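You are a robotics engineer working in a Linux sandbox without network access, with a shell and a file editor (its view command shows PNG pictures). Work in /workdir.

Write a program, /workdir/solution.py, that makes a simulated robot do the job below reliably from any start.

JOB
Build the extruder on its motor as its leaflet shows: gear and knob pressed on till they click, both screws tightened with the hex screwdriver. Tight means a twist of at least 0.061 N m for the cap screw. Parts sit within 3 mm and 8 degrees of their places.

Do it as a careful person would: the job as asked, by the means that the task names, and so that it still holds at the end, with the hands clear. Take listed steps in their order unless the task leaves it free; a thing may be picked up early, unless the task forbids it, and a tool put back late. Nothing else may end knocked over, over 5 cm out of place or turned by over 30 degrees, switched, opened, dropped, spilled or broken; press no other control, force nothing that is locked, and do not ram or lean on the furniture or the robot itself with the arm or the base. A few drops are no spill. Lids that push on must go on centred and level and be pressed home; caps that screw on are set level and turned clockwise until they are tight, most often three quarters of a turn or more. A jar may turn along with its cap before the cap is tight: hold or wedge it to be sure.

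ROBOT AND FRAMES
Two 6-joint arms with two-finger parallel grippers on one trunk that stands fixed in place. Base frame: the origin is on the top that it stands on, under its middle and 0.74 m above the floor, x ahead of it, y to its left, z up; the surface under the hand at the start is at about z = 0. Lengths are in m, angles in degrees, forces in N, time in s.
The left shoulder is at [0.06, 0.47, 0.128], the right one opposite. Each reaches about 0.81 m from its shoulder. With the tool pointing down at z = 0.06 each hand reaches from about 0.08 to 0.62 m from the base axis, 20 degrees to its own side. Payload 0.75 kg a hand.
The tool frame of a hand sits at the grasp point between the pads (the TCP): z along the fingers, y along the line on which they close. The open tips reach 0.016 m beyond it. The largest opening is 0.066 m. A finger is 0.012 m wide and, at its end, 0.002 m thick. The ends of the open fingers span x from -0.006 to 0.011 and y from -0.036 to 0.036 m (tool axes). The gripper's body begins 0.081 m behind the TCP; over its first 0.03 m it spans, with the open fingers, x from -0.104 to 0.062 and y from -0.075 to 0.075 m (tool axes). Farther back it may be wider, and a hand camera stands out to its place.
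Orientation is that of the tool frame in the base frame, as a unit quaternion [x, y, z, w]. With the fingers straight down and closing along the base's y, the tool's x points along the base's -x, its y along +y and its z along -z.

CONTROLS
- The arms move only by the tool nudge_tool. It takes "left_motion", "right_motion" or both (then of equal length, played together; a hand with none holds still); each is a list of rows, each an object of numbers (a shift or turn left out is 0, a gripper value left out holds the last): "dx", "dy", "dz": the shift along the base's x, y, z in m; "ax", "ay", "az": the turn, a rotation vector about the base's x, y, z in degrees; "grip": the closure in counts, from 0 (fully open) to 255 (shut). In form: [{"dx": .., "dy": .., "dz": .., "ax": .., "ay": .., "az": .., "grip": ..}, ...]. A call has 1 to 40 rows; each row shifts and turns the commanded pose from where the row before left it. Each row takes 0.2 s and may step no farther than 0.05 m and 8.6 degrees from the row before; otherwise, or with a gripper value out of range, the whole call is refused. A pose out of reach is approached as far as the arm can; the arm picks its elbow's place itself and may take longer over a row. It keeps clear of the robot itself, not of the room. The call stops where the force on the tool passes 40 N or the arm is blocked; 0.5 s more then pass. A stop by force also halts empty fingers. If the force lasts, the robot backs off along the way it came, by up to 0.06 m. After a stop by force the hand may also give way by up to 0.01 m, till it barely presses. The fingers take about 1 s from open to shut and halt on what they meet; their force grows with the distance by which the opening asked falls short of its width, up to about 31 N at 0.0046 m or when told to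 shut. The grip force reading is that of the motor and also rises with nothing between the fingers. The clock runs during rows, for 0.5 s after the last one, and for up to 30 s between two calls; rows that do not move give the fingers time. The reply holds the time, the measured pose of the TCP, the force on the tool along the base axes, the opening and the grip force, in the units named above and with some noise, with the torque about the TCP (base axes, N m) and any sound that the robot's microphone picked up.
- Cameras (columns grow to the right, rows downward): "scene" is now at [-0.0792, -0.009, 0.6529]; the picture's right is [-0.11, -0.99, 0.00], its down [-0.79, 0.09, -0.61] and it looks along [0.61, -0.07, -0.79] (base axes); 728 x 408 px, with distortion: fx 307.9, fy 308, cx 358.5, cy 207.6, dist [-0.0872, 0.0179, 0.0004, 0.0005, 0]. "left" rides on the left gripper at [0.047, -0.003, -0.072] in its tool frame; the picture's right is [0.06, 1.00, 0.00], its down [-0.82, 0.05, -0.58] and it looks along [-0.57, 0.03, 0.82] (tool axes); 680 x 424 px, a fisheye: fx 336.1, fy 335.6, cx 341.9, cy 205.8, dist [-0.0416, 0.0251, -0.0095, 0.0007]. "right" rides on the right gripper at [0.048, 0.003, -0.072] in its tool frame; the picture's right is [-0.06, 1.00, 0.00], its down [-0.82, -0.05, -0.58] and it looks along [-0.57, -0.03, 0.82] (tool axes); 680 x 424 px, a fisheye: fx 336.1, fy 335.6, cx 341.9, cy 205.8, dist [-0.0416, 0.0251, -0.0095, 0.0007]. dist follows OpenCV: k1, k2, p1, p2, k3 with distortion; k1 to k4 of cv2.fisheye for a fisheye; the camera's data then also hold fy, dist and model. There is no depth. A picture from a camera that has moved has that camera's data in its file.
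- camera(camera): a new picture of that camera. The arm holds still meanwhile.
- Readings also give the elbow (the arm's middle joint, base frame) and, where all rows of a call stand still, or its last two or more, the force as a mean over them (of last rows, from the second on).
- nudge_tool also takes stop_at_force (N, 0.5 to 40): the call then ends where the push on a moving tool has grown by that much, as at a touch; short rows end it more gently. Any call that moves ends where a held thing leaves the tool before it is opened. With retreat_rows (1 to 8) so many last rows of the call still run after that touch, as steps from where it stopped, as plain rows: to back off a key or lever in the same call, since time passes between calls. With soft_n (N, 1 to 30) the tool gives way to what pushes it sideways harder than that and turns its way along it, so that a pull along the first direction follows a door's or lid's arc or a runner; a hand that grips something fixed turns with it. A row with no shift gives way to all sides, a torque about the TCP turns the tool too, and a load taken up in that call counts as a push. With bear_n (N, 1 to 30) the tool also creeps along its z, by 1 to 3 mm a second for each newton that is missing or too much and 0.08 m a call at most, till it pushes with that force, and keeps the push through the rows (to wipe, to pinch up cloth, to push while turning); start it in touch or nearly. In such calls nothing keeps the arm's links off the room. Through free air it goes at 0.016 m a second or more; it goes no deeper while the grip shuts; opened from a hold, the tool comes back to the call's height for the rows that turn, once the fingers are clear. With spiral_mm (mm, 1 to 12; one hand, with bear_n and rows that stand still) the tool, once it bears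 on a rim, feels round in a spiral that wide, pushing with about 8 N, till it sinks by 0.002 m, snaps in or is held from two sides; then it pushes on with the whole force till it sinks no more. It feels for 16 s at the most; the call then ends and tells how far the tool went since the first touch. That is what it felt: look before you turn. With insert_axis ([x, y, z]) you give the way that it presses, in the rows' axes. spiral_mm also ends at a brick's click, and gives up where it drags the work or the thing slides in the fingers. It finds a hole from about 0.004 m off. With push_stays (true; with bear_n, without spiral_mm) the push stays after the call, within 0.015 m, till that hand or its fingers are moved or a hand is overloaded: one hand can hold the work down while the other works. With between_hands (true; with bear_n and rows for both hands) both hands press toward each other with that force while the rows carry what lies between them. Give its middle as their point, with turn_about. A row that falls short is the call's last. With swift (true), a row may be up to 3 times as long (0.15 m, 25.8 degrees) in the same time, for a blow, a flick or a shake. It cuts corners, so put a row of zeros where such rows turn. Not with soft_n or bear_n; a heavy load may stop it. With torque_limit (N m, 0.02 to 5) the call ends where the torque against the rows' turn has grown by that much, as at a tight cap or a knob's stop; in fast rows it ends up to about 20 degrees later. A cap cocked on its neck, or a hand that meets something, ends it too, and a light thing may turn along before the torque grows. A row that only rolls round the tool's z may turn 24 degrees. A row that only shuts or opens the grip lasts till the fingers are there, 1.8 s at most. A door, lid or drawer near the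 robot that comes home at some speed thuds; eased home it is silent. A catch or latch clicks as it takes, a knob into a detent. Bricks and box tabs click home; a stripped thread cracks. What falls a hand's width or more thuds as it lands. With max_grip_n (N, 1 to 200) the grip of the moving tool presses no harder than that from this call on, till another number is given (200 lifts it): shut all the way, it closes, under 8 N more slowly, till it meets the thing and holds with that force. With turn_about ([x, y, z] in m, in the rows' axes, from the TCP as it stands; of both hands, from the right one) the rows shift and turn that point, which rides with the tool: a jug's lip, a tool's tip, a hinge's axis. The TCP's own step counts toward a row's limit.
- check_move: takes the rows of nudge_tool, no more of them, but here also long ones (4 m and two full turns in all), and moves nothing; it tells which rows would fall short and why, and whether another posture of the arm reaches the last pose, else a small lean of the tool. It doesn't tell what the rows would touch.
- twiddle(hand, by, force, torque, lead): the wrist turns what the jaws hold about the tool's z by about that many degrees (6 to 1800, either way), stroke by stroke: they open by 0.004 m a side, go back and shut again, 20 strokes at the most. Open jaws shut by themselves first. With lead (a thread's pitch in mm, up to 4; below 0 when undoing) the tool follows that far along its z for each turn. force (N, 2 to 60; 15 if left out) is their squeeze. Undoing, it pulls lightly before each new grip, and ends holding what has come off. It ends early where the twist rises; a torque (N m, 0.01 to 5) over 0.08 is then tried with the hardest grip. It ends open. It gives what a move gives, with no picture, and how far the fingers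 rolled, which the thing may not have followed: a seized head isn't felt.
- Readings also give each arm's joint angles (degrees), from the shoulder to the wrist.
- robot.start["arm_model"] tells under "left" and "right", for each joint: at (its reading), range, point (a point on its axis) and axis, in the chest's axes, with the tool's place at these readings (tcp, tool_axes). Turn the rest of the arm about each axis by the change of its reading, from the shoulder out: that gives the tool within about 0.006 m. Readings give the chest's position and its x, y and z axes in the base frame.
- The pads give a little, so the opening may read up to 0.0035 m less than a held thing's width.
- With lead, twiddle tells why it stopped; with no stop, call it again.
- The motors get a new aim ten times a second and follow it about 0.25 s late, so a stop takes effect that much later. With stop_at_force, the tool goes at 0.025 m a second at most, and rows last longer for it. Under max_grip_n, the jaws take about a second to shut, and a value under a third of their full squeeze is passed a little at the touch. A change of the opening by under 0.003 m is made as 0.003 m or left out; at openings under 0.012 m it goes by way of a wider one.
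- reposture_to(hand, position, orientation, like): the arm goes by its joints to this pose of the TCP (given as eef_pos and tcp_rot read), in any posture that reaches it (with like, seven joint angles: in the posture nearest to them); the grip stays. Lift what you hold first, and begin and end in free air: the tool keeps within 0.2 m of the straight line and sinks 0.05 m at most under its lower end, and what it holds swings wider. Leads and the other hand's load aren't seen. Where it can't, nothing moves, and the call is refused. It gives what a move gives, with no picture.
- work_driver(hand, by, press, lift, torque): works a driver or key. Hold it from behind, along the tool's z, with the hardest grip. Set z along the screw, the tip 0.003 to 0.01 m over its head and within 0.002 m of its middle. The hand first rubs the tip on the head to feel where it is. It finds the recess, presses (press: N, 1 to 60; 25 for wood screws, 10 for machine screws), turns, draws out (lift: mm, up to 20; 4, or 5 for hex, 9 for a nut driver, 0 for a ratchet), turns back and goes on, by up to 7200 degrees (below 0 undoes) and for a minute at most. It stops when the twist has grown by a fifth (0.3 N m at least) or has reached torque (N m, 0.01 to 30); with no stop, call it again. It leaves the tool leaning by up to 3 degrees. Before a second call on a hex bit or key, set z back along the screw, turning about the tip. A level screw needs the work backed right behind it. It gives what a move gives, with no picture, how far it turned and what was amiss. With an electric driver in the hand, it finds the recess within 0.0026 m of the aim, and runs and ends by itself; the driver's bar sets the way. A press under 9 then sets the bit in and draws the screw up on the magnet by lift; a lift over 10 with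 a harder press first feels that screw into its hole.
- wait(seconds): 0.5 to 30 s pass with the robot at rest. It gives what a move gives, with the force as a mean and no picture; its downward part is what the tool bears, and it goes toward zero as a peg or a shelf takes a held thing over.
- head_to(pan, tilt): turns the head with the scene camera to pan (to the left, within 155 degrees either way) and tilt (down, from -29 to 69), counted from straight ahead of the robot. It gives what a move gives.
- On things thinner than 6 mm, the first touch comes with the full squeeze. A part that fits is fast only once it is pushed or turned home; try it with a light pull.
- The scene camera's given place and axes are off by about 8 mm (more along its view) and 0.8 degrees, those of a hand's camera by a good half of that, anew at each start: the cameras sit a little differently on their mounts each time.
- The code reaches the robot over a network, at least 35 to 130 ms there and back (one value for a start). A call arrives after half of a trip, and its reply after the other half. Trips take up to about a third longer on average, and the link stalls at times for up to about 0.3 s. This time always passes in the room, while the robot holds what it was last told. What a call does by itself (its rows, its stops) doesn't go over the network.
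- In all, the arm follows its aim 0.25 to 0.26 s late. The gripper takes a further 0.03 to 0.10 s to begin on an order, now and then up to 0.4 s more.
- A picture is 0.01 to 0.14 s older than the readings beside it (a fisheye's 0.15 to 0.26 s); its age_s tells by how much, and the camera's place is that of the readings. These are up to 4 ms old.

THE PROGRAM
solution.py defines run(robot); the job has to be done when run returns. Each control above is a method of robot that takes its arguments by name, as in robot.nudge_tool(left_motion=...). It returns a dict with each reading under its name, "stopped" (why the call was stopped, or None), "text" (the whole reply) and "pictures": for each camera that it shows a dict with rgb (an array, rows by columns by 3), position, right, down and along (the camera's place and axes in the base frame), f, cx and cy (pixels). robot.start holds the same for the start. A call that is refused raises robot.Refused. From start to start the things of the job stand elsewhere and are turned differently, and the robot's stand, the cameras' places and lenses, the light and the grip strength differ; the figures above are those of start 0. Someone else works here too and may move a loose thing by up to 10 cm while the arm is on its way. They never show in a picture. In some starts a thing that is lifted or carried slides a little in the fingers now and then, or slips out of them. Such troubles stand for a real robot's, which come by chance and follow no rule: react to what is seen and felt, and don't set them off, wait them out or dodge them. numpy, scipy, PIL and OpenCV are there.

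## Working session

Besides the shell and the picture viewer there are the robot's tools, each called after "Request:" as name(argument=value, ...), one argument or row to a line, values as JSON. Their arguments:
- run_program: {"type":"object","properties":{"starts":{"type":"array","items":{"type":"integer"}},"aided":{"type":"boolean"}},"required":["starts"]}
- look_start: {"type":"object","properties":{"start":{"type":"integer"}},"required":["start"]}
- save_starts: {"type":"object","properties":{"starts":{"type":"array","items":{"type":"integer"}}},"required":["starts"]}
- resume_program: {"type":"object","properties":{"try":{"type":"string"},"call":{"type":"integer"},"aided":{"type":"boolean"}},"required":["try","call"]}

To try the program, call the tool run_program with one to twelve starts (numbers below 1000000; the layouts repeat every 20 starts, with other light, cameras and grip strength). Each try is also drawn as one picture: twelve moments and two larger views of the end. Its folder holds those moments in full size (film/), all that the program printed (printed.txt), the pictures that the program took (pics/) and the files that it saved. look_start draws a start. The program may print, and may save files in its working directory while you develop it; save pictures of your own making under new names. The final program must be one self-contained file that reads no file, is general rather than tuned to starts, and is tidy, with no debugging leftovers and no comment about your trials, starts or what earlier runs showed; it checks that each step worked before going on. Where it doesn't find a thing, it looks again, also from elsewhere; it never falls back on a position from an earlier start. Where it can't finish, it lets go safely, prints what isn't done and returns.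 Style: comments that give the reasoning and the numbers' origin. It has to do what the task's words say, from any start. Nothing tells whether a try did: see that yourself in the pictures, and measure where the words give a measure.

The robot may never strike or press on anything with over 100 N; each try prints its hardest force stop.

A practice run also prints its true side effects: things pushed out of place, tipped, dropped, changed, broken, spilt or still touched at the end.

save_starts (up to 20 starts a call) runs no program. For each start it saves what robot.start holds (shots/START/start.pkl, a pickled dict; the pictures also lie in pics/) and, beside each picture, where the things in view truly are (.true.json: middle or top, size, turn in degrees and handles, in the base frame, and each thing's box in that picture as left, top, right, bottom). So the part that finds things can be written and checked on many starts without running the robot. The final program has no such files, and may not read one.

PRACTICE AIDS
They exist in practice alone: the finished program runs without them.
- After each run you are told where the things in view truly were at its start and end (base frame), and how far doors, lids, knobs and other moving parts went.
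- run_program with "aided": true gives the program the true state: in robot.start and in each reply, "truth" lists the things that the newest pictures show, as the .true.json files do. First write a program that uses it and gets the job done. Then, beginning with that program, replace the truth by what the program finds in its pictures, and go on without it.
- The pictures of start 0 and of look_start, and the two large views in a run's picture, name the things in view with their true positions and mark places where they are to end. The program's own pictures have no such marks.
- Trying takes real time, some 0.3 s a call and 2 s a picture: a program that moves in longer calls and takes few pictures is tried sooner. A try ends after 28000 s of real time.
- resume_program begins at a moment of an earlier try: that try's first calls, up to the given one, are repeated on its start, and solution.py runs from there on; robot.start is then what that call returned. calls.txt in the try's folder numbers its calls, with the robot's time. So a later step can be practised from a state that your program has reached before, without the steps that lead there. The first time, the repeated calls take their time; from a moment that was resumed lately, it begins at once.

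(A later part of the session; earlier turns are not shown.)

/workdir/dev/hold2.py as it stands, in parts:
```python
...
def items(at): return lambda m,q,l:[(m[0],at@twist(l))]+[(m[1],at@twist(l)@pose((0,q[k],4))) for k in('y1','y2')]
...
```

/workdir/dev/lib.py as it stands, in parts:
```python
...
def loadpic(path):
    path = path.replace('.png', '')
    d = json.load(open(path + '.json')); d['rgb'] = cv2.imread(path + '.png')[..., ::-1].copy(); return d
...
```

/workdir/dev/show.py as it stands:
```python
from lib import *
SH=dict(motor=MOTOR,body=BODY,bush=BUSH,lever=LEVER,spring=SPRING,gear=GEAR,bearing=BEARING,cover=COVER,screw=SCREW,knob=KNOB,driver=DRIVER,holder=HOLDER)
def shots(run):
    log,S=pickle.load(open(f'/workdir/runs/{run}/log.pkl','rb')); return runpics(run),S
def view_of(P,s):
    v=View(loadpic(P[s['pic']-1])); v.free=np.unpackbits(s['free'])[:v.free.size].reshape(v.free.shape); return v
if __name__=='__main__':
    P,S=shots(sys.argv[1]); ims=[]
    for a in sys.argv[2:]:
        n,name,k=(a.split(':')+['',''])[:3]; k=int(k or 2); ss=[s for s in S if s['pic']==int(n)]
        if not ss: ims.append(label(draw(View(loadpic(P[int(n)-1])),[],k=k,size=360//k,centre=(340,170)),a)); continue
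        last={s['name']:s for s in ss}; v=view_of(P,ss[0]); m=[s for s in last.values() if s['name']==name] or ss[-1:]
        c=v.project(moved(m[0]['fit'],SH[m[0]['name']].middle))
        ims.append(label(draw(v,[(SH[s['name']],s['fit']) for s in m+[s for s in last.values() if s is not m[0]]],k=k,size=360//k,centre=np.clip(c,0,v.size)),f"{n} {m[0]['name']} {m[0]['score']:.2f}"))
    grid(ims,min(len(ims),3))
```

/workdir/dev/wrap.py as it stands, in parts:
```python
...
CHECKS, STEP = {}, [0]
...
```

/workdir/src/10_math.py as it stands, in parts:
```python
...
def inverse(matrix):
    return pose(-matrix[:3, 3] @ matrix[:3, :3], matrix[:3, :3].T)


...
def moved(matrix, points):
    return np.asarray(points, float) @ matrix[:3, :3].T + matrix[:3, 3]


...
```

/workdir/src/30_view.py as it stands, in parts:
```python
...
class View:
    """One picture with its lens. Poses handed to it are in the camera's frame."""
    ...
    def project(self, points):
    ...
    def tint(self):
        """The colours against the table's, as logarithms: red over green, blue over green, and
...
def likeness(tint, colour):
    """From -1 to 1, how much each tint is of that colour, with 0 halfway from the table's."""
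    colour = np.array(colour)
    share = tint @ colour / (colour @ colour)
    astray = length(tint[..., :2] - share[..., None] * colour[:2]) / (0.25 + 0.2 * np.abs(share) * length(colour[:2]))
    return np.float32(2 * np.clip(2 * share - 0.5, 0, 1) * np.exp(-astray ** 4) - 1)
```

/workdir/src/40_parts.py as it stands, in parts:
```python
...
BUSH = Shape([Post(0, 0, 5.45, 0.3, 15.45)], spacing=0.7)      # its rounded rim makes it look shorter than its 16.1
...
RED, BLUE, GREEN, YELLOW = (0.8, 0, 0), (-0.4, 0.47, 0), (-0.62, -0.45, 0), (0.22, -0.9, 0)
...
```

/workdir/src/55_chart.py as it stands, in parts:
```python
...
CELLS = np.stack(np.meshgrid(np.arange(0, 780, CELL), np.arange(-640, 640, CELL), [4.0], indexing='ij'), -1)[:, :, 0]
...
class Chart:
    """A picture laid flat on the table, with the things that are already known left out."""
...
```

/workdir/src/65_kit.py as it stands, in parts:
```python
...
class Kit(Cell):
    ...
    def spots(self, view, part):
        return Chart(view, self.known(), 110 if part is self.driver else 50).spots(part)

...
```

View /workdir/dev/a.png

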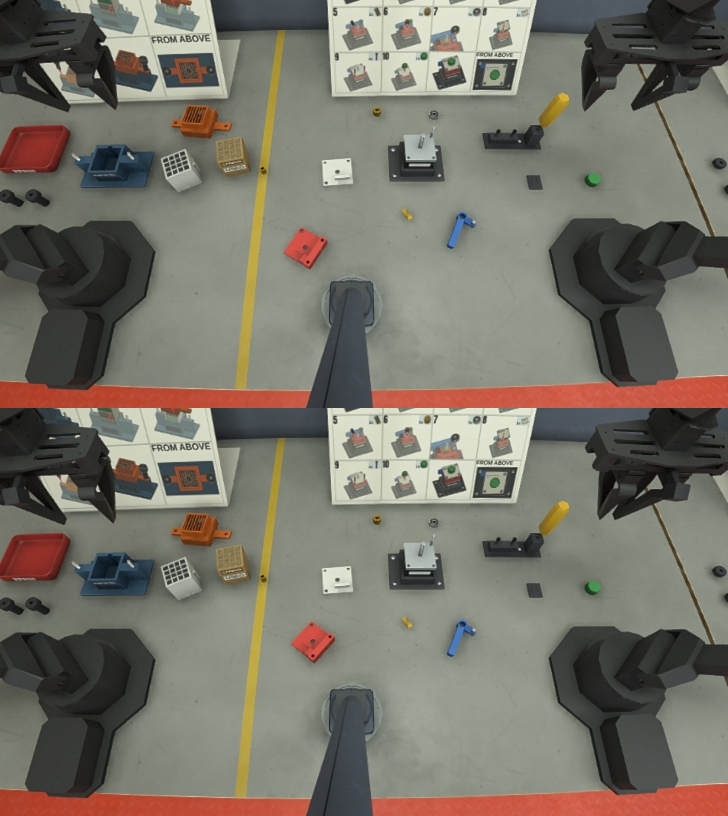

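```bash
cd /workdir/dev && grep -n "YELLOW *=\|YELLOW," ../src/40_parts.py | head -3; cat > tape.py <<'E'
from show import *
class Cam:
    def __init__(s,at): s.at=at
P,S=shots('036_start59'); ims=[]
for n in (26,27,28,31,53,59):
    s=[s for s in S if s['pic']==n][0]; v=view_of(P,s); v.camera=Cam(s['camera'])
    t=v.tint(); c=np.round(v.project(moved(s['fit'],BUSH.middle))).astype(int)
    sl=np.s_[max(c[1]-60,0):max(c[1]-60,0)+120,max(c[0]-60,0):max(c[0]-60,0)+120]
    like=likeness(t,YELLOW)
    row=[v.rgb[sl][...,::-1]]+[cv2.cvtColor(np.uint8(np.clip(x[sl],0,1)*255),cv2.COLOR_GRAY2BGR) for x in ((like+1)/2,t[...,0]*2,-t[...,1]/1.6,t[...,2]/2+0.6)]
    ims.append(np.hstack(row))
cv2.imwrite('a.png',cv2.resize(np.vstack(ims),None,fx=1.2,fy=1.2))
E
python3 tape.py
```

```text
44:RED, BLUE, GREEN, YELLOW = (0.8, 0, 0), (-0.4, 0.47, 0), (-0.62, -0.45, 0), (0.22, -0.9, 0)
```

View /workdir/dev/a.png

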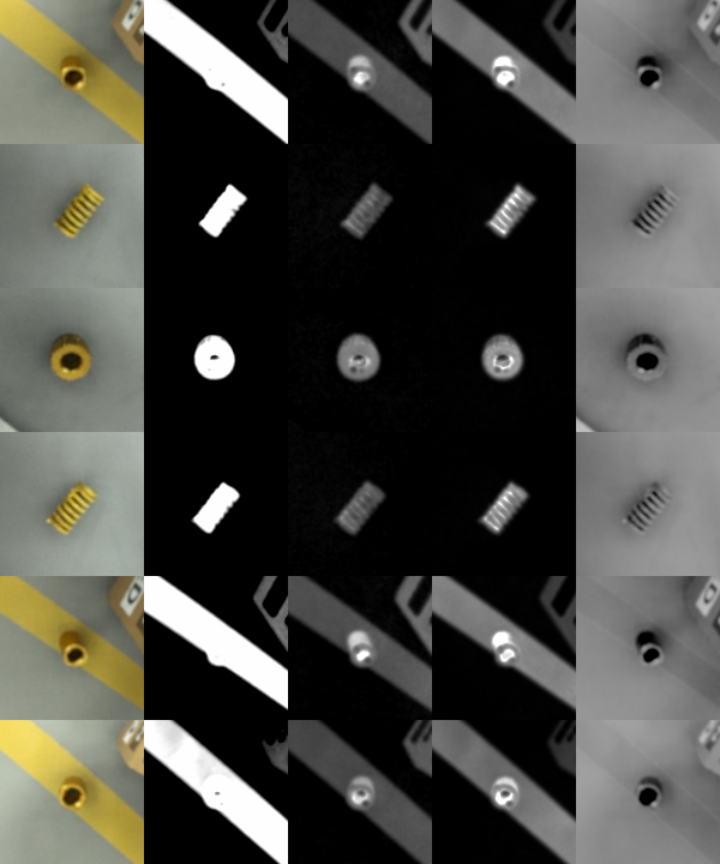

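```bash
cd /workdir && awk '/STEP 7/,/STEP 8/' runs/036_start58/log.txt | grep -v 'fingers\|CHECK\|stops so far' | sed 's/  */ /g; s/\[ /[/g' | sed -E "s/^\[[0-9]+ t[0-9]+ (p[0-9]+)\]/\1/" | cut -c1-130 | head -90
```

```text
p82 STEP 7 put in the bearing
p84 see bearing 0.09 224 m 0.89 [7.97 7.03 4.55 0.03 -0.04 0.04] 0.1s
p84 lead bearing (0, 0, 0) 0.09 0.53
p84 see bearing 0.16 210 m 1.10 [11.16 5.06 10.48 0.08 0.02 -157.3 ] 0.2s
p84 lead bearing (0, 90, 0) 0.16 0.51
p85 see bearing 0.13 213 m 1.05 [6.92 -6.44 6.59 -0.02 -0.03 0.05] 0.0s
p85 lead bearing (0, 0, 0) 0.13 0.62
p85 see bearing 0.21 128 m 1.13 [8.98 -6.64 7.32 -0.03 0.11 4.02] 0.2s
p85 lead bearing (0, 90, 0) 0.21 0.59
p86 see bearing 0.21 98 m 0.29 [3.68 9.1 0.01 0.03 -0. 0.01] 0.0s
p86 lead bearing (0, 0, 0) 0.21 0.65
p86 see bearing 0.77 152 m 0.62 [2.87 2.17 4.09 -0.25 -0.33 -63.12] 0.2s
p86 lead bearing (0, 90, 0) 0.77 0.69
p86 see bearing 0.74 154 m 0.90 [-1.08 -0.47 0.41 0.04 0.02 0.55] 0.0s
p86 PLAN bearing right inf best put 5.80 lean 12.00 tilt 90.04
p86 GRAB left 21.41 (0, 0, 0) from top 92.00 tilt 15.12
p87 see bearing 0.32 229 m 0.00 [-5.06 -0.41 3.82 0.01 0. -0.2 ] 0.0s
p87 SETBACK put in the bearing the bearing is not where it was
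p90 see bearing 0.11 224 m 0.88 [6.95 6.98 5.24 0.03 -0.04 0.03] 0.1s
p90 lead bearing (0, 0, 0) 0.11 0.55
p90 see bearing 0.13 223 m 1.12 [9.31 7.09 9.9 -0.04 -0.01 -149.63] 0.2s
p90 lead bearing (0, 90, 0) 0.13 0.51
p91 see bearing 0.06 212 m -0.01 [0.17 -1.1 -1.5 -0. 0. -0.01] 0.1s
p91 lead bearing (0, 0, 0) 0.06 0.42
p91 see bearing 0.14 126 m 0.33 [-1.62 -4.91 0.91 0.11 -0.41 27.51] 0.2s
p91 lead bearing (0, 90, 0) 0.14 0.58
p92 see bearing 0.09 86 m 0.18 [3.76 -9.78 -1.82 -0.05 -0.02 0.01] 0.0s
p92 lead bearing (0, 0, 0) 0.09 0.68
p92 see bearing 0.27 108 m 0.30 [3.94 -5.33 -1.45 -0.27 -0.14 -168.6 ] 0.1s
p92 lead bearing (0, 90, 0) 0.27 0.82
p93 see bearing 0.06 229 m 0.57 [1.96 -7.39 -2.16 -0.05 -0.03 -0. ] 0.1s
p93 lead bearing (0, 0, 0) 0.06 0.61
p93 see bearing 0.07 125 m 0.72 [8.25 -16.7 -9.32 0.05 -0.03 142.51] 0.1s
p93 lead bearing (0, 90, 0) 0.07 0.52
p96 see bearing 0.12 214 m 1.03 [8. -6.72 5.59 -0.02 -0.03 0.07] 0.1s
p96 lead bearing (0, 0, 0) 0.12 0.62
p96 see bearing 0.21 128 m 1.14 [8.88 -6.96 7.45 -0.01 -0.02 4.02] 0.2s
p96 lead bearing (0, 90, 0) 0.21 0.59
p98 see bearing 0.16 118 m 0.96 [-12.08 0.9 -0.15 -0. 0.04 0.01] 0.1s
p98 lead bearing (0, 0, 0) 0.16 0.54
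p98 see bearing 0.16 166 m 2.01 [-10.25 3.87 17.36 -0.05 -0.04 -71.45] 0.2s
p98 lead bearing (0, 90, 0) 0.16 0.50
p99 see bearing 0.06 224 m -0.57 [2.77 -2.63 1.49 -0. -0.02 -0.03] 0.1s
p99 lead bearing (0, 0, 0) 0.06 0.14
p99 see bearing 0.12 115 m -0.24 [1.23 -5.93 0.7 0.19 -0.2 86.86] 0.1s
p99 lead bearing (0, 90, 0) 0.12 0.26
p100 see bearing 0.11 229 m -0.33 [-0.94 10.39 0.6 0.02 -0.01 0.04] 0.1s
p100 lead bearing (0, 0, 0) 0.11 0.30
p100 see bearing 0.09 127 m -0.28 [7.17 4.18 0.29 0.03 -0.04 89.3 ] 0.2s
p100 lead bearing (0, 90, 0) 0.09 0.17
p103 see bearing 0.22 140 m 0.96 [-10.29 -1.87 1.23 -0.01 0.06 -0.01] 0.1s
p103 lead bearing (0, 0, 0) 0.22 0.53
p103 see bearing 0.14 190 m 1.65 [-5.9 -0.31 10.62 0.04 -0.06 62.37] 0.2s
p103 lead bearing (0, 90, 0) 0.14 0.52
p105 see bearing 0.20 82 m 0.82 [-11.88 7.74 4.81 0.02 0.04 0.06] 0.0s
p105 lead bearing (0, 0, 0) 0.20 0.64
p105 see bearing 0.80 56 m 0.89 [-9.84 -1.58 1.24 -0.01 -0.28 0.95] 0.1s
p105 lead bearing (0, 90, 0) 0.80 0.38
p105 see bearing 0.80 56 m 0.99 [-0.02 -0.09 0.99 0. -0.12 -0.04] 0.1s
p105 PLAN bearing right 35.35 best put 5.80 lean 48.00 tilt 89.88
p105 GRAB right 13.11 (0, 0, 22) from top 52.00 tilt 40.32
p106 see bearing 0.28 176 m 0.00 [2.67 0.16 4.6 0.01 0.62 0.47] 0.1s
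p106 SETBACK put in the bearing the bearing is not where it was
p107 see bearing 0.16 140 m 1.02 [-9.41 7.56 -0.68 0.02 0.03 0.06] 0.1s
p107 lead bearing (0, 0, 0) 0.16 0.61
p107 see bearing 0.27 66 m 0.99 [-12.04 7.27 0.37 0.03 -0.34 -2.54] 0.2s
p107 lead bearing (0, 90, 0) 0.27 0.58
p109 see bearing 0.10 223 m 0.90 [7.9 6.68 3.87 0.03 -0.04 0.02] 0.1s
p109 lead bearing (0, 0, 0) 0.10 0.53
p109 see bearing 0.15 220 m 1.13 [9.77 5.71 10.06 -0.23 -0.08 -153.31] 0.2s
p109 lead bearing (0, 90, 0) 0.15 0.51
p110 see bearing 0.18 104 m 0.33 [4.51 9.12 0.26 0.04 -0. 0.01] 0.0s
p110 lead bearing (0, 0, 0) 0.18 0.65
p110 see bearing 0.74 155 m 0.65 [1.72 1.27 2.46 -0.19 -0.21 -63.23] 0.2s
p110 lead bearing (0, 90, 0) 0.74 0.67
p110 see bearing 0.72 156 m 0.90 [-0.38 -0.13 -0.21 0.02 0.01 0.25] 0.0s
p110 PLAN bearing right inf best put 5.80 lean 12.00 tilt 90.02
p110 GRAB left 21.40 (0, 0, 0) from top 92.00 tilt 15.13
p111 see bearing 0.30 224 m 0.00 [-4.75 0.29 3.1 0.12 0.07 -0.06] 0.1s
p111 SETBACK put in the bearing the bearing is not where it was
p112 see bearing 0.15 217 m 0.90 [10.02 6.63 5.25 0.02 -0. -0.06] 0.1s
p112 lead bearing (0, 0, 0) 0.15 0.55
p112 see bearing 0.17 125 m 0.97 [7.25 8.02 3.76 0.05 0.12 -14.52] 0.1s
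p112 lead bearing (0, 90, 0) 0.17 0.44
p114 see bearing 0.10 223 m 0.95 [7.83 5.28 6.12 0.03 -0.05 0.06] 0.1s
p114 lead bearing (0, 0, 0) 0.10 0.53
p114 see bearing 0.14 230 m 1.14 [9.76 5.13 8.93 0.02 0. -150.01] 0.2s
p114 lead bearing (0, 90, 0) 0.14 0.50
p115 see bearing 0.07 213 m -0.02 [0.28 -2.6 0.53 -0.01 0. -0.02] 0.1s
p115 lead bearing (0, 0, 0) 0.07 0.43
```

```bash
cd /workdir && awk '/STEP 7/,/STEP 8/' runs/036_start58/log.txt | grep 'PLAN\|GRAB\|SETB\|took\|DOWN\|placed\|lead.* 0\.[4-9][0-9] ' | sed 's/  */ /g; s/\[ /[/g' | sed -E "s/^\[[0-9]+ t[0-9]+ (p[0-9]+)\]/\1/" | cut -c1-130 | head -70; cd dev;  python3 show.py 036_start58 86:bearing:3 87:bearing:3 105:bearing:3 106:bearing:3 84:bearing:2 85:bearing:2; grep -n "BEARING *=" -A3 ../src/40_parts.py
```

```text
p86 lead bearing (0, 90, 0) 0.77 0.69
p86 PLAN bearing right inf best put 5.80 lean 12.00 tilt 90.04
p86 GRAB left 21.41 (0, 0, 0) from top 92.00 tilt 15.12
p87 SETBACK put in the bearing the bearing is not where it was
p105 lead bearing (0, 90, 0) 0.80 0.38
p105 PLAN bearing right 35.35 best put 5.80 lean 48.00 tilt 89.88
p105 GRAB right 13.11 (0, 0, 22) from top 52.00 tilt 40.32
p106 SETBACK put in the bearing the bearing is not where it was
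p110 lead bearing (0, 90, 0) 0.74 0.67
p110 PLAN bearing right inf best put 5.80 lean 12.00 tilt 90.02
p110 GRAB left 21.40 (0, 0, 0) from top 92.00 tilt 15.13
p111 SETBACK put in the bearing the bearing is not where it was
p126 lead bearing (0, 90, 0) 0.72 0.39
p126 PLAN bearing right 27.02 best put 5.80 lean 48.00 tilt 89.91
p126 GRAB right 12.82 (0, 0, 22) from top 52.00 tilt 40.35
p128 SETBACK put in the bearing the bearing is not where it was
p132 lead bearing (0, 90, 0) 0.75 0.69
p132 PLAN bearing right inf best put 5.81 lean 12.00 tilt 89.86
p132 GRAB left 22.00 (0, 0, 0) from top 92.00 tilt 15.15
p133 SETBACK put in the bearing the bearing is not where it was
p142 lead bearing (0, 90, 0) 0.70 0.36
p142 PLAN bearing right inf best put 5.81 lean 12.00 tilt 89.88
p142 GRAB left 21.47 (0, 0, -22) from top 92.00 tilt 15.15
p143 SETBACK put in the bearing the bearing is not where it was
p150 lead bearing (0, 90, 0) 0.69 0.41
p150 PLAN bearing right 25.53 best put 5.81 lean 48.00 tilt 90.35
p150 GRAB right 11.71 (0, 0, 0) from top 52.00 tilt 38.35
p152 SETBACK put in the bearing the bearing is not where it was
p188 lead bearing (0, 90, 0) 0.54 0.29
p188 PLAN bearing right 27.87 best put 5.79 lean 48.00 tilt 89.41
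p188 GRAB right 12.21 (0, 0, 0) from top 52.00 tilt 37.41
p190 SETBACK put in the bearing the bearing is not where it was
p209 lead bearing (0, 90, 0) 0.84 0.45
p209 PLAN bearing right 38.14 best put 5.81 lean 48.00 tilt 89.85
p209 GRAB right 13.21 (0, 0, 22) from top 52.00 tilt 40.29
p210 SETBACK put in the bearing the bearing is not where it was
p235 lead bearing (0, 90, 0) 0.71 0.00
p238 lead bearing (0, 0, 0) 0.86 0.43
p238 PLAN bearing right 6.11 best put 5.81 lean 12.00 tilt 0.00
p241 took bearing [0.08 -0.09 0.62 -0. 0.08 -0.09] width 20.80
p242 SETBACK put in the bearing the bearing slipped out of the fingers
p244 lead bearing (0, 0, 0) 0.85 0.43
p244 lead bearing (0, 90, 0) 0.43 0.45
p244 PLAN bearing right 6.12 best put 5.81 lean 12.00 tilt 0.00
p247 took bearing [0.39 0.97 0.7 0. -0.02 -0.41] width 20.80
p251 placed bearing [-0.1 0.13 -0.08 -0.01 0.01 0. ] True
31:BEARING = Shape([Post(0, 0, 11.16, 0.3, 6.8)], rings=[(0, 0, 9.2, 7.1), (0, 0, 5.87, 7.1)], spacing=0.9)
32-COVER = Shape([box(-29.4, 29.4, -29.4, 29.4, 0, 4.2, plain=True), box(13.92, 20.0, -5.67, 23.81, 4.2, 13.9)],
33-              rings=[(-HOLE, HOLE, 2.94, 4.2), (-HOLE, -HOLE, 2.94, 4.2), (HOLE, -HOLE, 3.42, 4.2), (0, 0, 4.79, 4.2)],
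34-              lines=[moved(upright(0, 0, 4.2, yaw), [(29.4, -29.4, 0), (29.4, 29.4, 0)]) for yaw in (0, 90, 180, 270)])
```

View /workdir/dev/a.png

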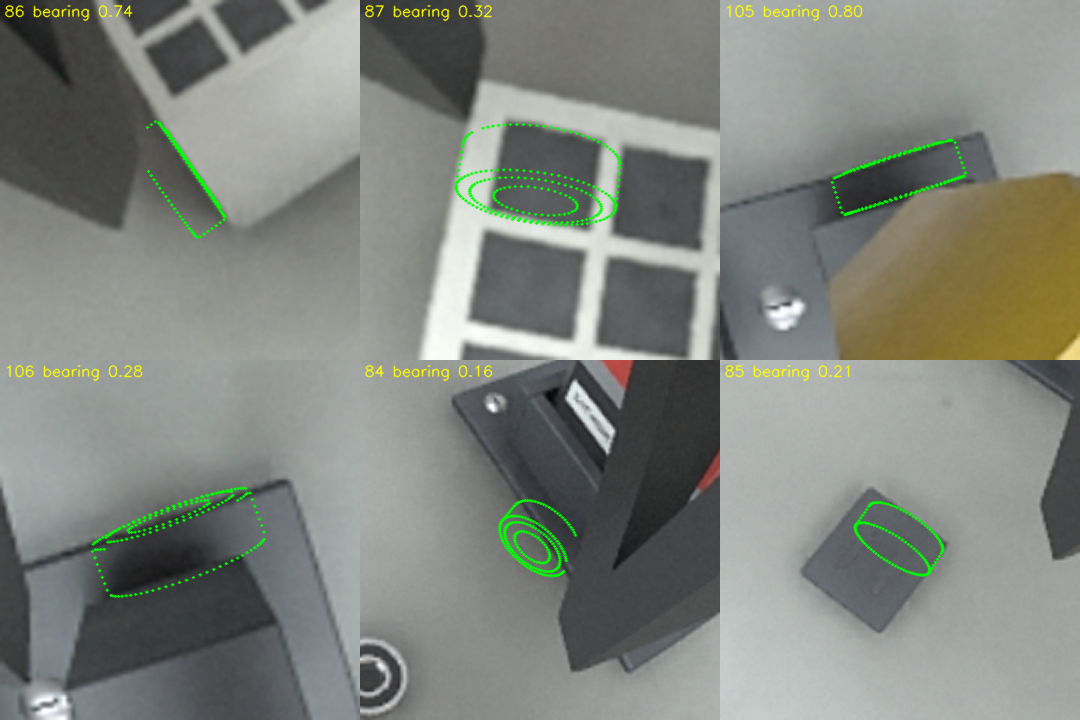

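```bash
cd /workdir/dev && cat res.py | head -30; cat ../src/40_parts.py | sed -n 40,50p; cat > spots.py <<'E'
from show import *
class Cam:
    def __init__(s,at): s.at=at
class T:
    def __init__(s,name,at): s.name=name; s.shape=SH[name]; s.at=at
def scene_chart(run,n,longest=50):
    """chart of head picture n, with the things known at the next hand shot"""
    P,S=shots(run); s0=[s for s in S if s['scene']][-1]; nxt=[s for s in S if s['pic']>n][0]
    v=View(loadpic(P[n-1])); first=View(loadpic(P[s0['pic']-1]))
    v.camera=Cam(v.told@inverse(first.told)@s0['camera'])
    known=[T(k,nxt['camera']@a) for k,a in nxt['all'].items()]
    return v,known,Chart(v,known,longest)
if __name__=='__main__':
    run,n,name,col=sys.argv[1],int(sys.argv[2]),sys.argv[3],eval(sys.argv[4])
    v,known,ch=scene_chart(run,n); t=T(name,None); t.colour=col
    sp=ch.spots(t); print(np.round(sp))
    like=(likeness(ch.tint,col)+1)/2
    rgb=cv2.remap(v.rgb,np.float32(v.project(moved(inverse(v.camera.at),CELLS))),None,cv2.INTER_LINEAR)[...,::-1].copy()
    g=cv2.cvtColor(np.uint8(like*255),cv2.COLOR_GRAY2BGR); g[...,2]=np.maximum(g[...,2],ch.filled*90)
    ims=[]
    for im in (rgb,g):
        im=cv2.resize(im[250:20:-1,540:100:-1],None,fx=2,fy=2)
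        for i,p in enumerate(sp): cv2.putText(im,str(i),(int((540-(p[1]+640)/2)*2)+8,int((250-p[0]/2)*2)),0,0.5,(0,255,0),1)
        ims.append(im)
    cv2.imwrite('a.png',np.vstack(ims))
E
python3 spots.py 036_start58 83 bearing GREY
```

```text
import pickle,sys,base64,zlib
C=pickle.load(open(f'/workdir/runs/{sys.argv[1]}/checks.pkl','rb'))
if len(sys.argv)<3: print({k:pickle.loads(v)['call'] for k,v in C.items()})
else:
    open('/workdir/dev/state.py','w').write(f"STATE = {base64.b64encode(zlib.compress(C[sys.argv[2]]))!r}\n"); print('call',pickle.loads(C[sys.argv[2]])['call'])
                box(-11.75, 11.75, -11.75, 11.75, 2.9, 43.1)], rings=[(0, 21.9, 3.9, 4.1), (0, 0, 2.73, 43.1)], spacing=1.5)
SOCKETS = (79.7, 45.8)            # where the screws stand along the holder, from the driver's hole

# Their colours, as View.tint gives them.
RED, BLUE, GREEN, YELLOW = (0.8, 0, 0), (-0.4, 0.47, 0), (-0.62, -0.45, 0), (0.22, -0.9, 0)
WHITE, GREY, BLACK = (0, 0, 0.26), (0, 0, -0.7), (0, 0, -1.7)

# The hand is described from the middle of the fingertips' ends, which lies here in the tool's frame.
TIPS = pose((3.8, 0, 14.5))
# A finger's inner face has a far edge, an end, and beside that a near outer edge; y counts outwards.
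FAR, FAR_END, NEAR_END, OUTER_END, OUTER = np.array([(-24.5, 5.37, -53.8), (-4.89, -0.16, -0.2), (4.88, -0.02, 0.19),
[[ 175. -278.]
 [   6.  110.]
 [ 140. -306.]]
```

View /workdir/dev/a.png

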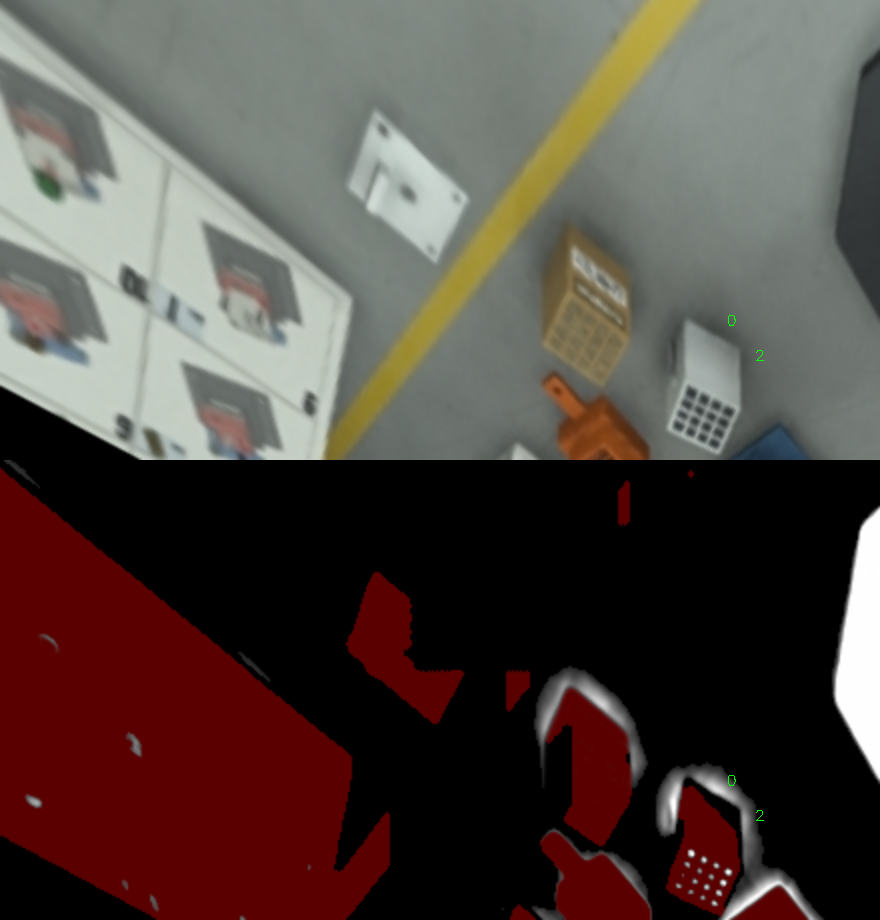

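```bash
cd /workdir/dev && sed -i "s/first=View(loadpic(P\[s0\['pic'\]-1\]))/first=View(loadpic(P[0]))/" spots.py && python3 spots.py 036_start58 83 bearing GREY
```

```text
[[ 231.  -50.]
 [ 428. -209.]
 [ 294. -262.]
 [ 283.  411.]
 [ 440.  528.]
 [  46.  -28.]]
```

View /workdir/dev/a.png

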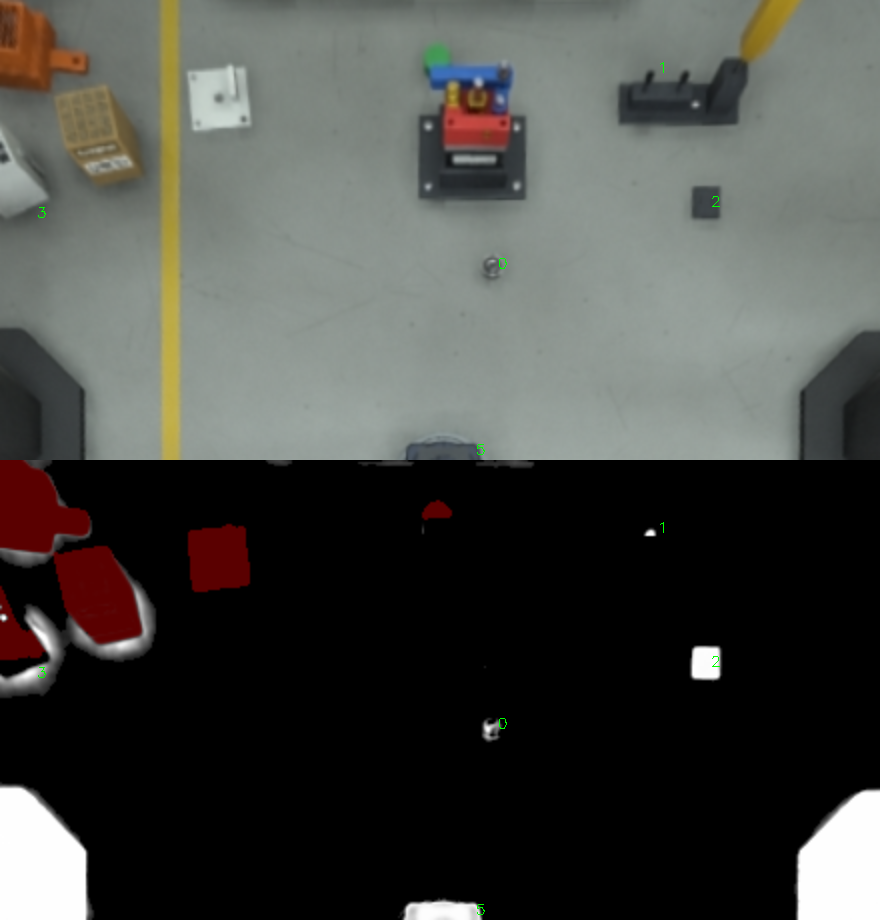

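```bash
cd /workdir && cat > dev/stp.sh <<'E'
#!/bin/bash
# one step's log: stp.sh RUN STEP
awk "/STEP $2 /,/STEP $(($2+1)) /" /workdir/runs/$1/log.txt | grep -v 'fingers 0\|CHECK\|stops so far\|settled' | sed 's/  */ /g; s/\[ /[/g' | sed -E "s/^\[[0-9]+ t[0-9]+ (p[0-9]+)\]/\1/" | cut -c1-${3:-120}
E
chmod +x dev/stp.sh; dev/stp.sh 036_start27 8 | grep -v 'see motor\|see lever\|see body' | head -50; echo; dev/stp.sh 036_start29 1 | grep -v 'see motor' | grep -v 'see body.*s$' | head -70
```

```text
p95 STEP 8 put in the cover
p97 see cover 0.79 352 m 0.50 [3.76 -0.74 0.77 -0. 0.02 -10.79] 1.3s
p97 lead cover (0, 0, 0) 0.79 0.80
p97 see cover 0.79 352 m 0.50 [0.03 0.02 0.64 0.02 -0.01 -0.01] 0.2s
p97 PLAN cover right 0.42 best put 0.19 lean 0.00 tilt 0.00
p98 see cover 0.83 327 m 0.80 [-0.31 0.03 0.43 0.02 0.02 0.08] 0.1s
p99 see cover 0.80 307 m 0.69 [0.06 -0.02 0.58 -0. 0.01 -0.11] 0.1s
p100 see cover 0.80 293 m 0.55 [-0.24 0.15 0.18 -0.03 -0.07 0.03] 0.1s
p100 took cover [0.42 0.42 -0.55 0.03 -0.04 -0.1 ] width 29.10
p101 see cover 0.80 284 m 0.00 [0.03 -0.14 0.5 -0.1 -0.05 0.27] 0.1s
p101 see cover 0.80 284 m 0.00 [0.03 -0.13 0.49 -0.15 -0.01 0.29] 0.2s
p101 see cover 0.79 284 m 0.00 [0.03 -0.14 0.5 -0.15 -0.07 0.29] 2.0s
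p101 held [-0.11 -0.07 -4.1 0.08 0.07 -0.19] 29.10
p101 INJECT cover [274.36 -162.83 91.74] hand tilt 0.26
p101 SETBACK put in the cover the cover slipped out of the fingers
p103 see cover 0.79 352 m 0.48 [4.2 -0.74 0.77 -0.03 0.01 -9.72] 1.2s
p103 lead cover (0, 0, 0) 0.79 0.79
p103 see cover 0.93 49 m 0.39 [6.93 0.03 -19.55 0.01 -0. -10.94] 0.5s
p103 lead cover (0, 167.4, 0) 0.93 0.77
p103 see cover 0.86 49 m 0.24 [-0.33 -1.71 0.11 0.01 -0. 0.08] 0.0s
p103 PLAN cover right inf best put 0.18 lean 0.00 tilt 167.40
p103 GRAB right 22.84 (0, 0, 0) from top 156.00 tilt 11.40
p104 see cover 0.00 0 m 0.00 [0. -0. -0. 0. 0. -0.] 0.0s
p104 SETBACK put in the cover the cover is not where it was
p105 see cover 0.79 352 m 0.47 [4.69 -0.52 0.8 -0.02 0.04 -9.68] 1.2s
p105 lead cover (0, 0, 0) 0.79 0.78
p105 see cover 0.93 49 m 0.40 [6.59 0.29 -19.93 0. -0. -10.72] 0.5s
p105 lead cover (0, 167.4, 0) 0.93 0.77
p105 see cover 0.87 49 m 0.27 [-0.3 -1.58 0.11 0.01 -0. -0.04] 0.0s
p105 PLAN cover right inf best put 0.18 lean 0.00 tilt 167.40
p105 GRAB right 22.78 (0, 0, 0) from top 156.00 tilt 11.40
p106 see cover 0.00 0 m 0.00 [0. 0. 0. 0. 0. 0.] 0.0s
p106 SETBACK put in the cover the cover is not where it was
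p107 see cover 0.78 352 m 0.47 [4.61 -0.54 0.54 -0.02 0.03 -9.7 ] 1.2s
p107 lead cover (0, 0, 0) 0.78 0.78
p107 see cover 0.91 49 m 0.32 [9.85 -0.28 -19.96 0. -0. -10.71] 0.5s
p107 lead cover (0, 167.4, 0) 0.91 0.69
p107 see cover 0.78 352 m 0.48 [0.02 0.03 0.41 0.01 0. -0. ] 0.2s
p107 PLAN cover right 0.62 best put 0.18 lean 0.00 tilt 0.00
p108 see cover 0.82 319 m 0.77 [-0.14 0.13 0.68 -0.02 0.06 0. ] 0.1s
p109 see cover 0.81 301 m 0.70 [0. 0.31 0.43 -0.06 -0.05 -0.02] 0.1s
p110 see cover 0.80 289 m 0.54 [-0.03 0.03 0.3 -0.02 -0.06 -0.08] 0.1s
p110 took cover [0.03 -0.47 0.58 0.01 -0.01 0.13] width 29.10
p111 see cover 0.79 283 m 0.00 [0.14 -0.02 0.48 -0.05 0.05 -0.08] 0.1s
p111 see cover 0.79 283 m 0.00 [0.14 -0.02 0.48 -0.04 0.09 -0.08] 0.2s
p111 see cover 0.79 283 m 0.00 [0.14 -0.03 0.48 -0.05 0.06 -0.09] 2.4s
p111 held [-0.23 -0.02 -4.11 0.03 0.05 0.02] 29.10
p112 see cover 0.80 283 m 0.00 [-0.13 0.08 0.42 0.11 0.13 -0.04] 0.1s
p113 see cover 0.82 283 m 0.00 [-0.07 0.06 0.29 0.06 -0.02 -0.01] 0.1s
p113 grip [-0.23 -0.01 -4.18 0.01 0.11 0.05] doubt [0.32 0.25 0.6 0.45 0.72 0.27]

p9 STEP 1 put in the body
p11 lead body (0, 0, 0) 0.75 0.98
p11 PLAN body left 1.42 best put 0.39 lean 12.00 tilt 0.01
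p12 SETBACK put in the body the body is not where it was
p13 lead body (0, 0, 0) 0.59 0.97
p13 PLAN body left 0.51 best put 0.38 lean 0.00 tilt 0.00
p14 SETBACK put in the body the body is not where it was
p15 lead body (0, 0, 0) 0.75 0.98
p15 PLAN body left 0.68 best put 0.38 lean 0.00 tilt 0.01
p18 took body [0.45 -0.99 1.11 -0.1 0.23 0.09] width 58.00
p19 held [-0.19 0.06 -8.24 0. -0.23 -0.26] 58.00
p19 INJECT body [268.3 228.98 93.05] hand tilt 0.40
p19 SETBACK put in the body the body slipped out of the fingers
p21 lead body (0, 0, 0) 0.76 0.98
p21 lead body (0, -90, 0) 0.29 0.79
p21 lead body (0, 199, 0) 0.52 0.95
p21 lead body (90, 0, 0) 0.23 0.77
p21 lead body (-90, 0, 0) 0.21 0.80
p21 PLAN body left 0.54 best put 0.39 lean 0.00 tilt 0.02
p24 took body [1.28 -0.68 1.3 -0.12 -0.11 0.2 ] width 58.00
p25 held [-0.71 0.04 -8.48 0.06 -0.37 -0.3 ] 58.00
p25 ! nudge_tool stopped in row 7 (left hand): the held thing left the tool; the commanded pose is now the measured one 
p25 SETBACK put in the body the body slipped out of the fingers
p27 lead body (0, 0, 0) 0.33 0.97
p27 lead body (0, -90, 0) 0.13 0.81
p27 lead body (0, 199, 0) 0.45 0.97
p27 lead body (90, 0, 0) 0.13 0.77
p27 lead body (-90, 0, 0) 0.13 0.77
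p27 PLAN body left inf best put 0.39 lean 0.00 tilt 160.67
p27 GRAB right inf (0, 0, 0) from top 4.00 tilt 156.68
p27 SETBACK put in the body the fingers cannot get at the body
p28 lead body (0, 0, 0) 0.31 0.97
p28 lead body (0, -90, 0) 0.19 0.84
p28 lead body (0, 199, 0) 0.47 0.96
p28 lead body (90, 0, 0) 0.20 0.78
p28 lead body (-90, 0, 0) 0.11 0.77
p28 PLAN body left inf best put 0.38 lean 0.00 tilt 161.43
p28 GRAB right inf (0, 0, 0) from top 4.00 tilt 157.49
p28 SETBACK put in the body the fingers cannot get at the body
p29 lead body (0, 0, 0) 0.31 0.97
p29 lead body (0, -90, 0) 0.17 0.82
p29 lead body (0, 199, 0) 0.45 0.96
p29 lead body (90, 0, 0) 0.14 0.76
p29 lead body (-90, 0, 0) 0.10 0.77
p31 lead body (0, 0, 0) 0.32 0.97
p31 lead body (0, -90, 0) 0.12 0.81
p31 lead body (0, 199, 0) 0.49 0.97
p31 lead body (90, 0, 0) 0.16 0.79
p31 lead body (-90, 0, 0) 0.11 0.77
p37 lead body (0, 0, 0) 0.47 0.95
p37 lead body (0, -90, 0) 0.29 0.85
p37 lead body (0, 199, 0) 0.73 0.98
p37 lead body (90, 0, 0) 0.21 0.73
p37 lead body (-90, 0, 0) 0.19 0.78
p37 PLAN body left inf best put 0.38 lean 0.00 tilt 160.67
p37 GRAB right inf (0, 0, 0) from top 4.00 tilt 156.67
p37 SETBACK put in the body the fingers cannot get at the body
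p38 lead body (0, 0, 0) 0.31 0.97
p38 lead body (0, -90, 0) 0.15 0.81
p38 lead body (0, 199, 0) 0.49 0.96
p38 lead body (90, 0, 0) 0.18 0.76
p38 lead body (-90, 0, 0) 0.24 0.77
p38 PLAN body left inf best put 0.38 lean 0.00 tilt 161.11
p38 GRAB right inf (0, 0, 0) from top 4.00 tilt 157.18
p38 SETBACK put in the body the fingers cannot get at the body
p39 lead body (0, 0, 0) 0.29 0.97
p39 lead body (0, -90, 0) 0.18 0.83
p39 lead body (0, 199, 0) 0.44 0.96
p39 lead body (90, 0, 0) 0.14 0.76
p39 lead body (-90, 0, 0) 0.10 0.77
```

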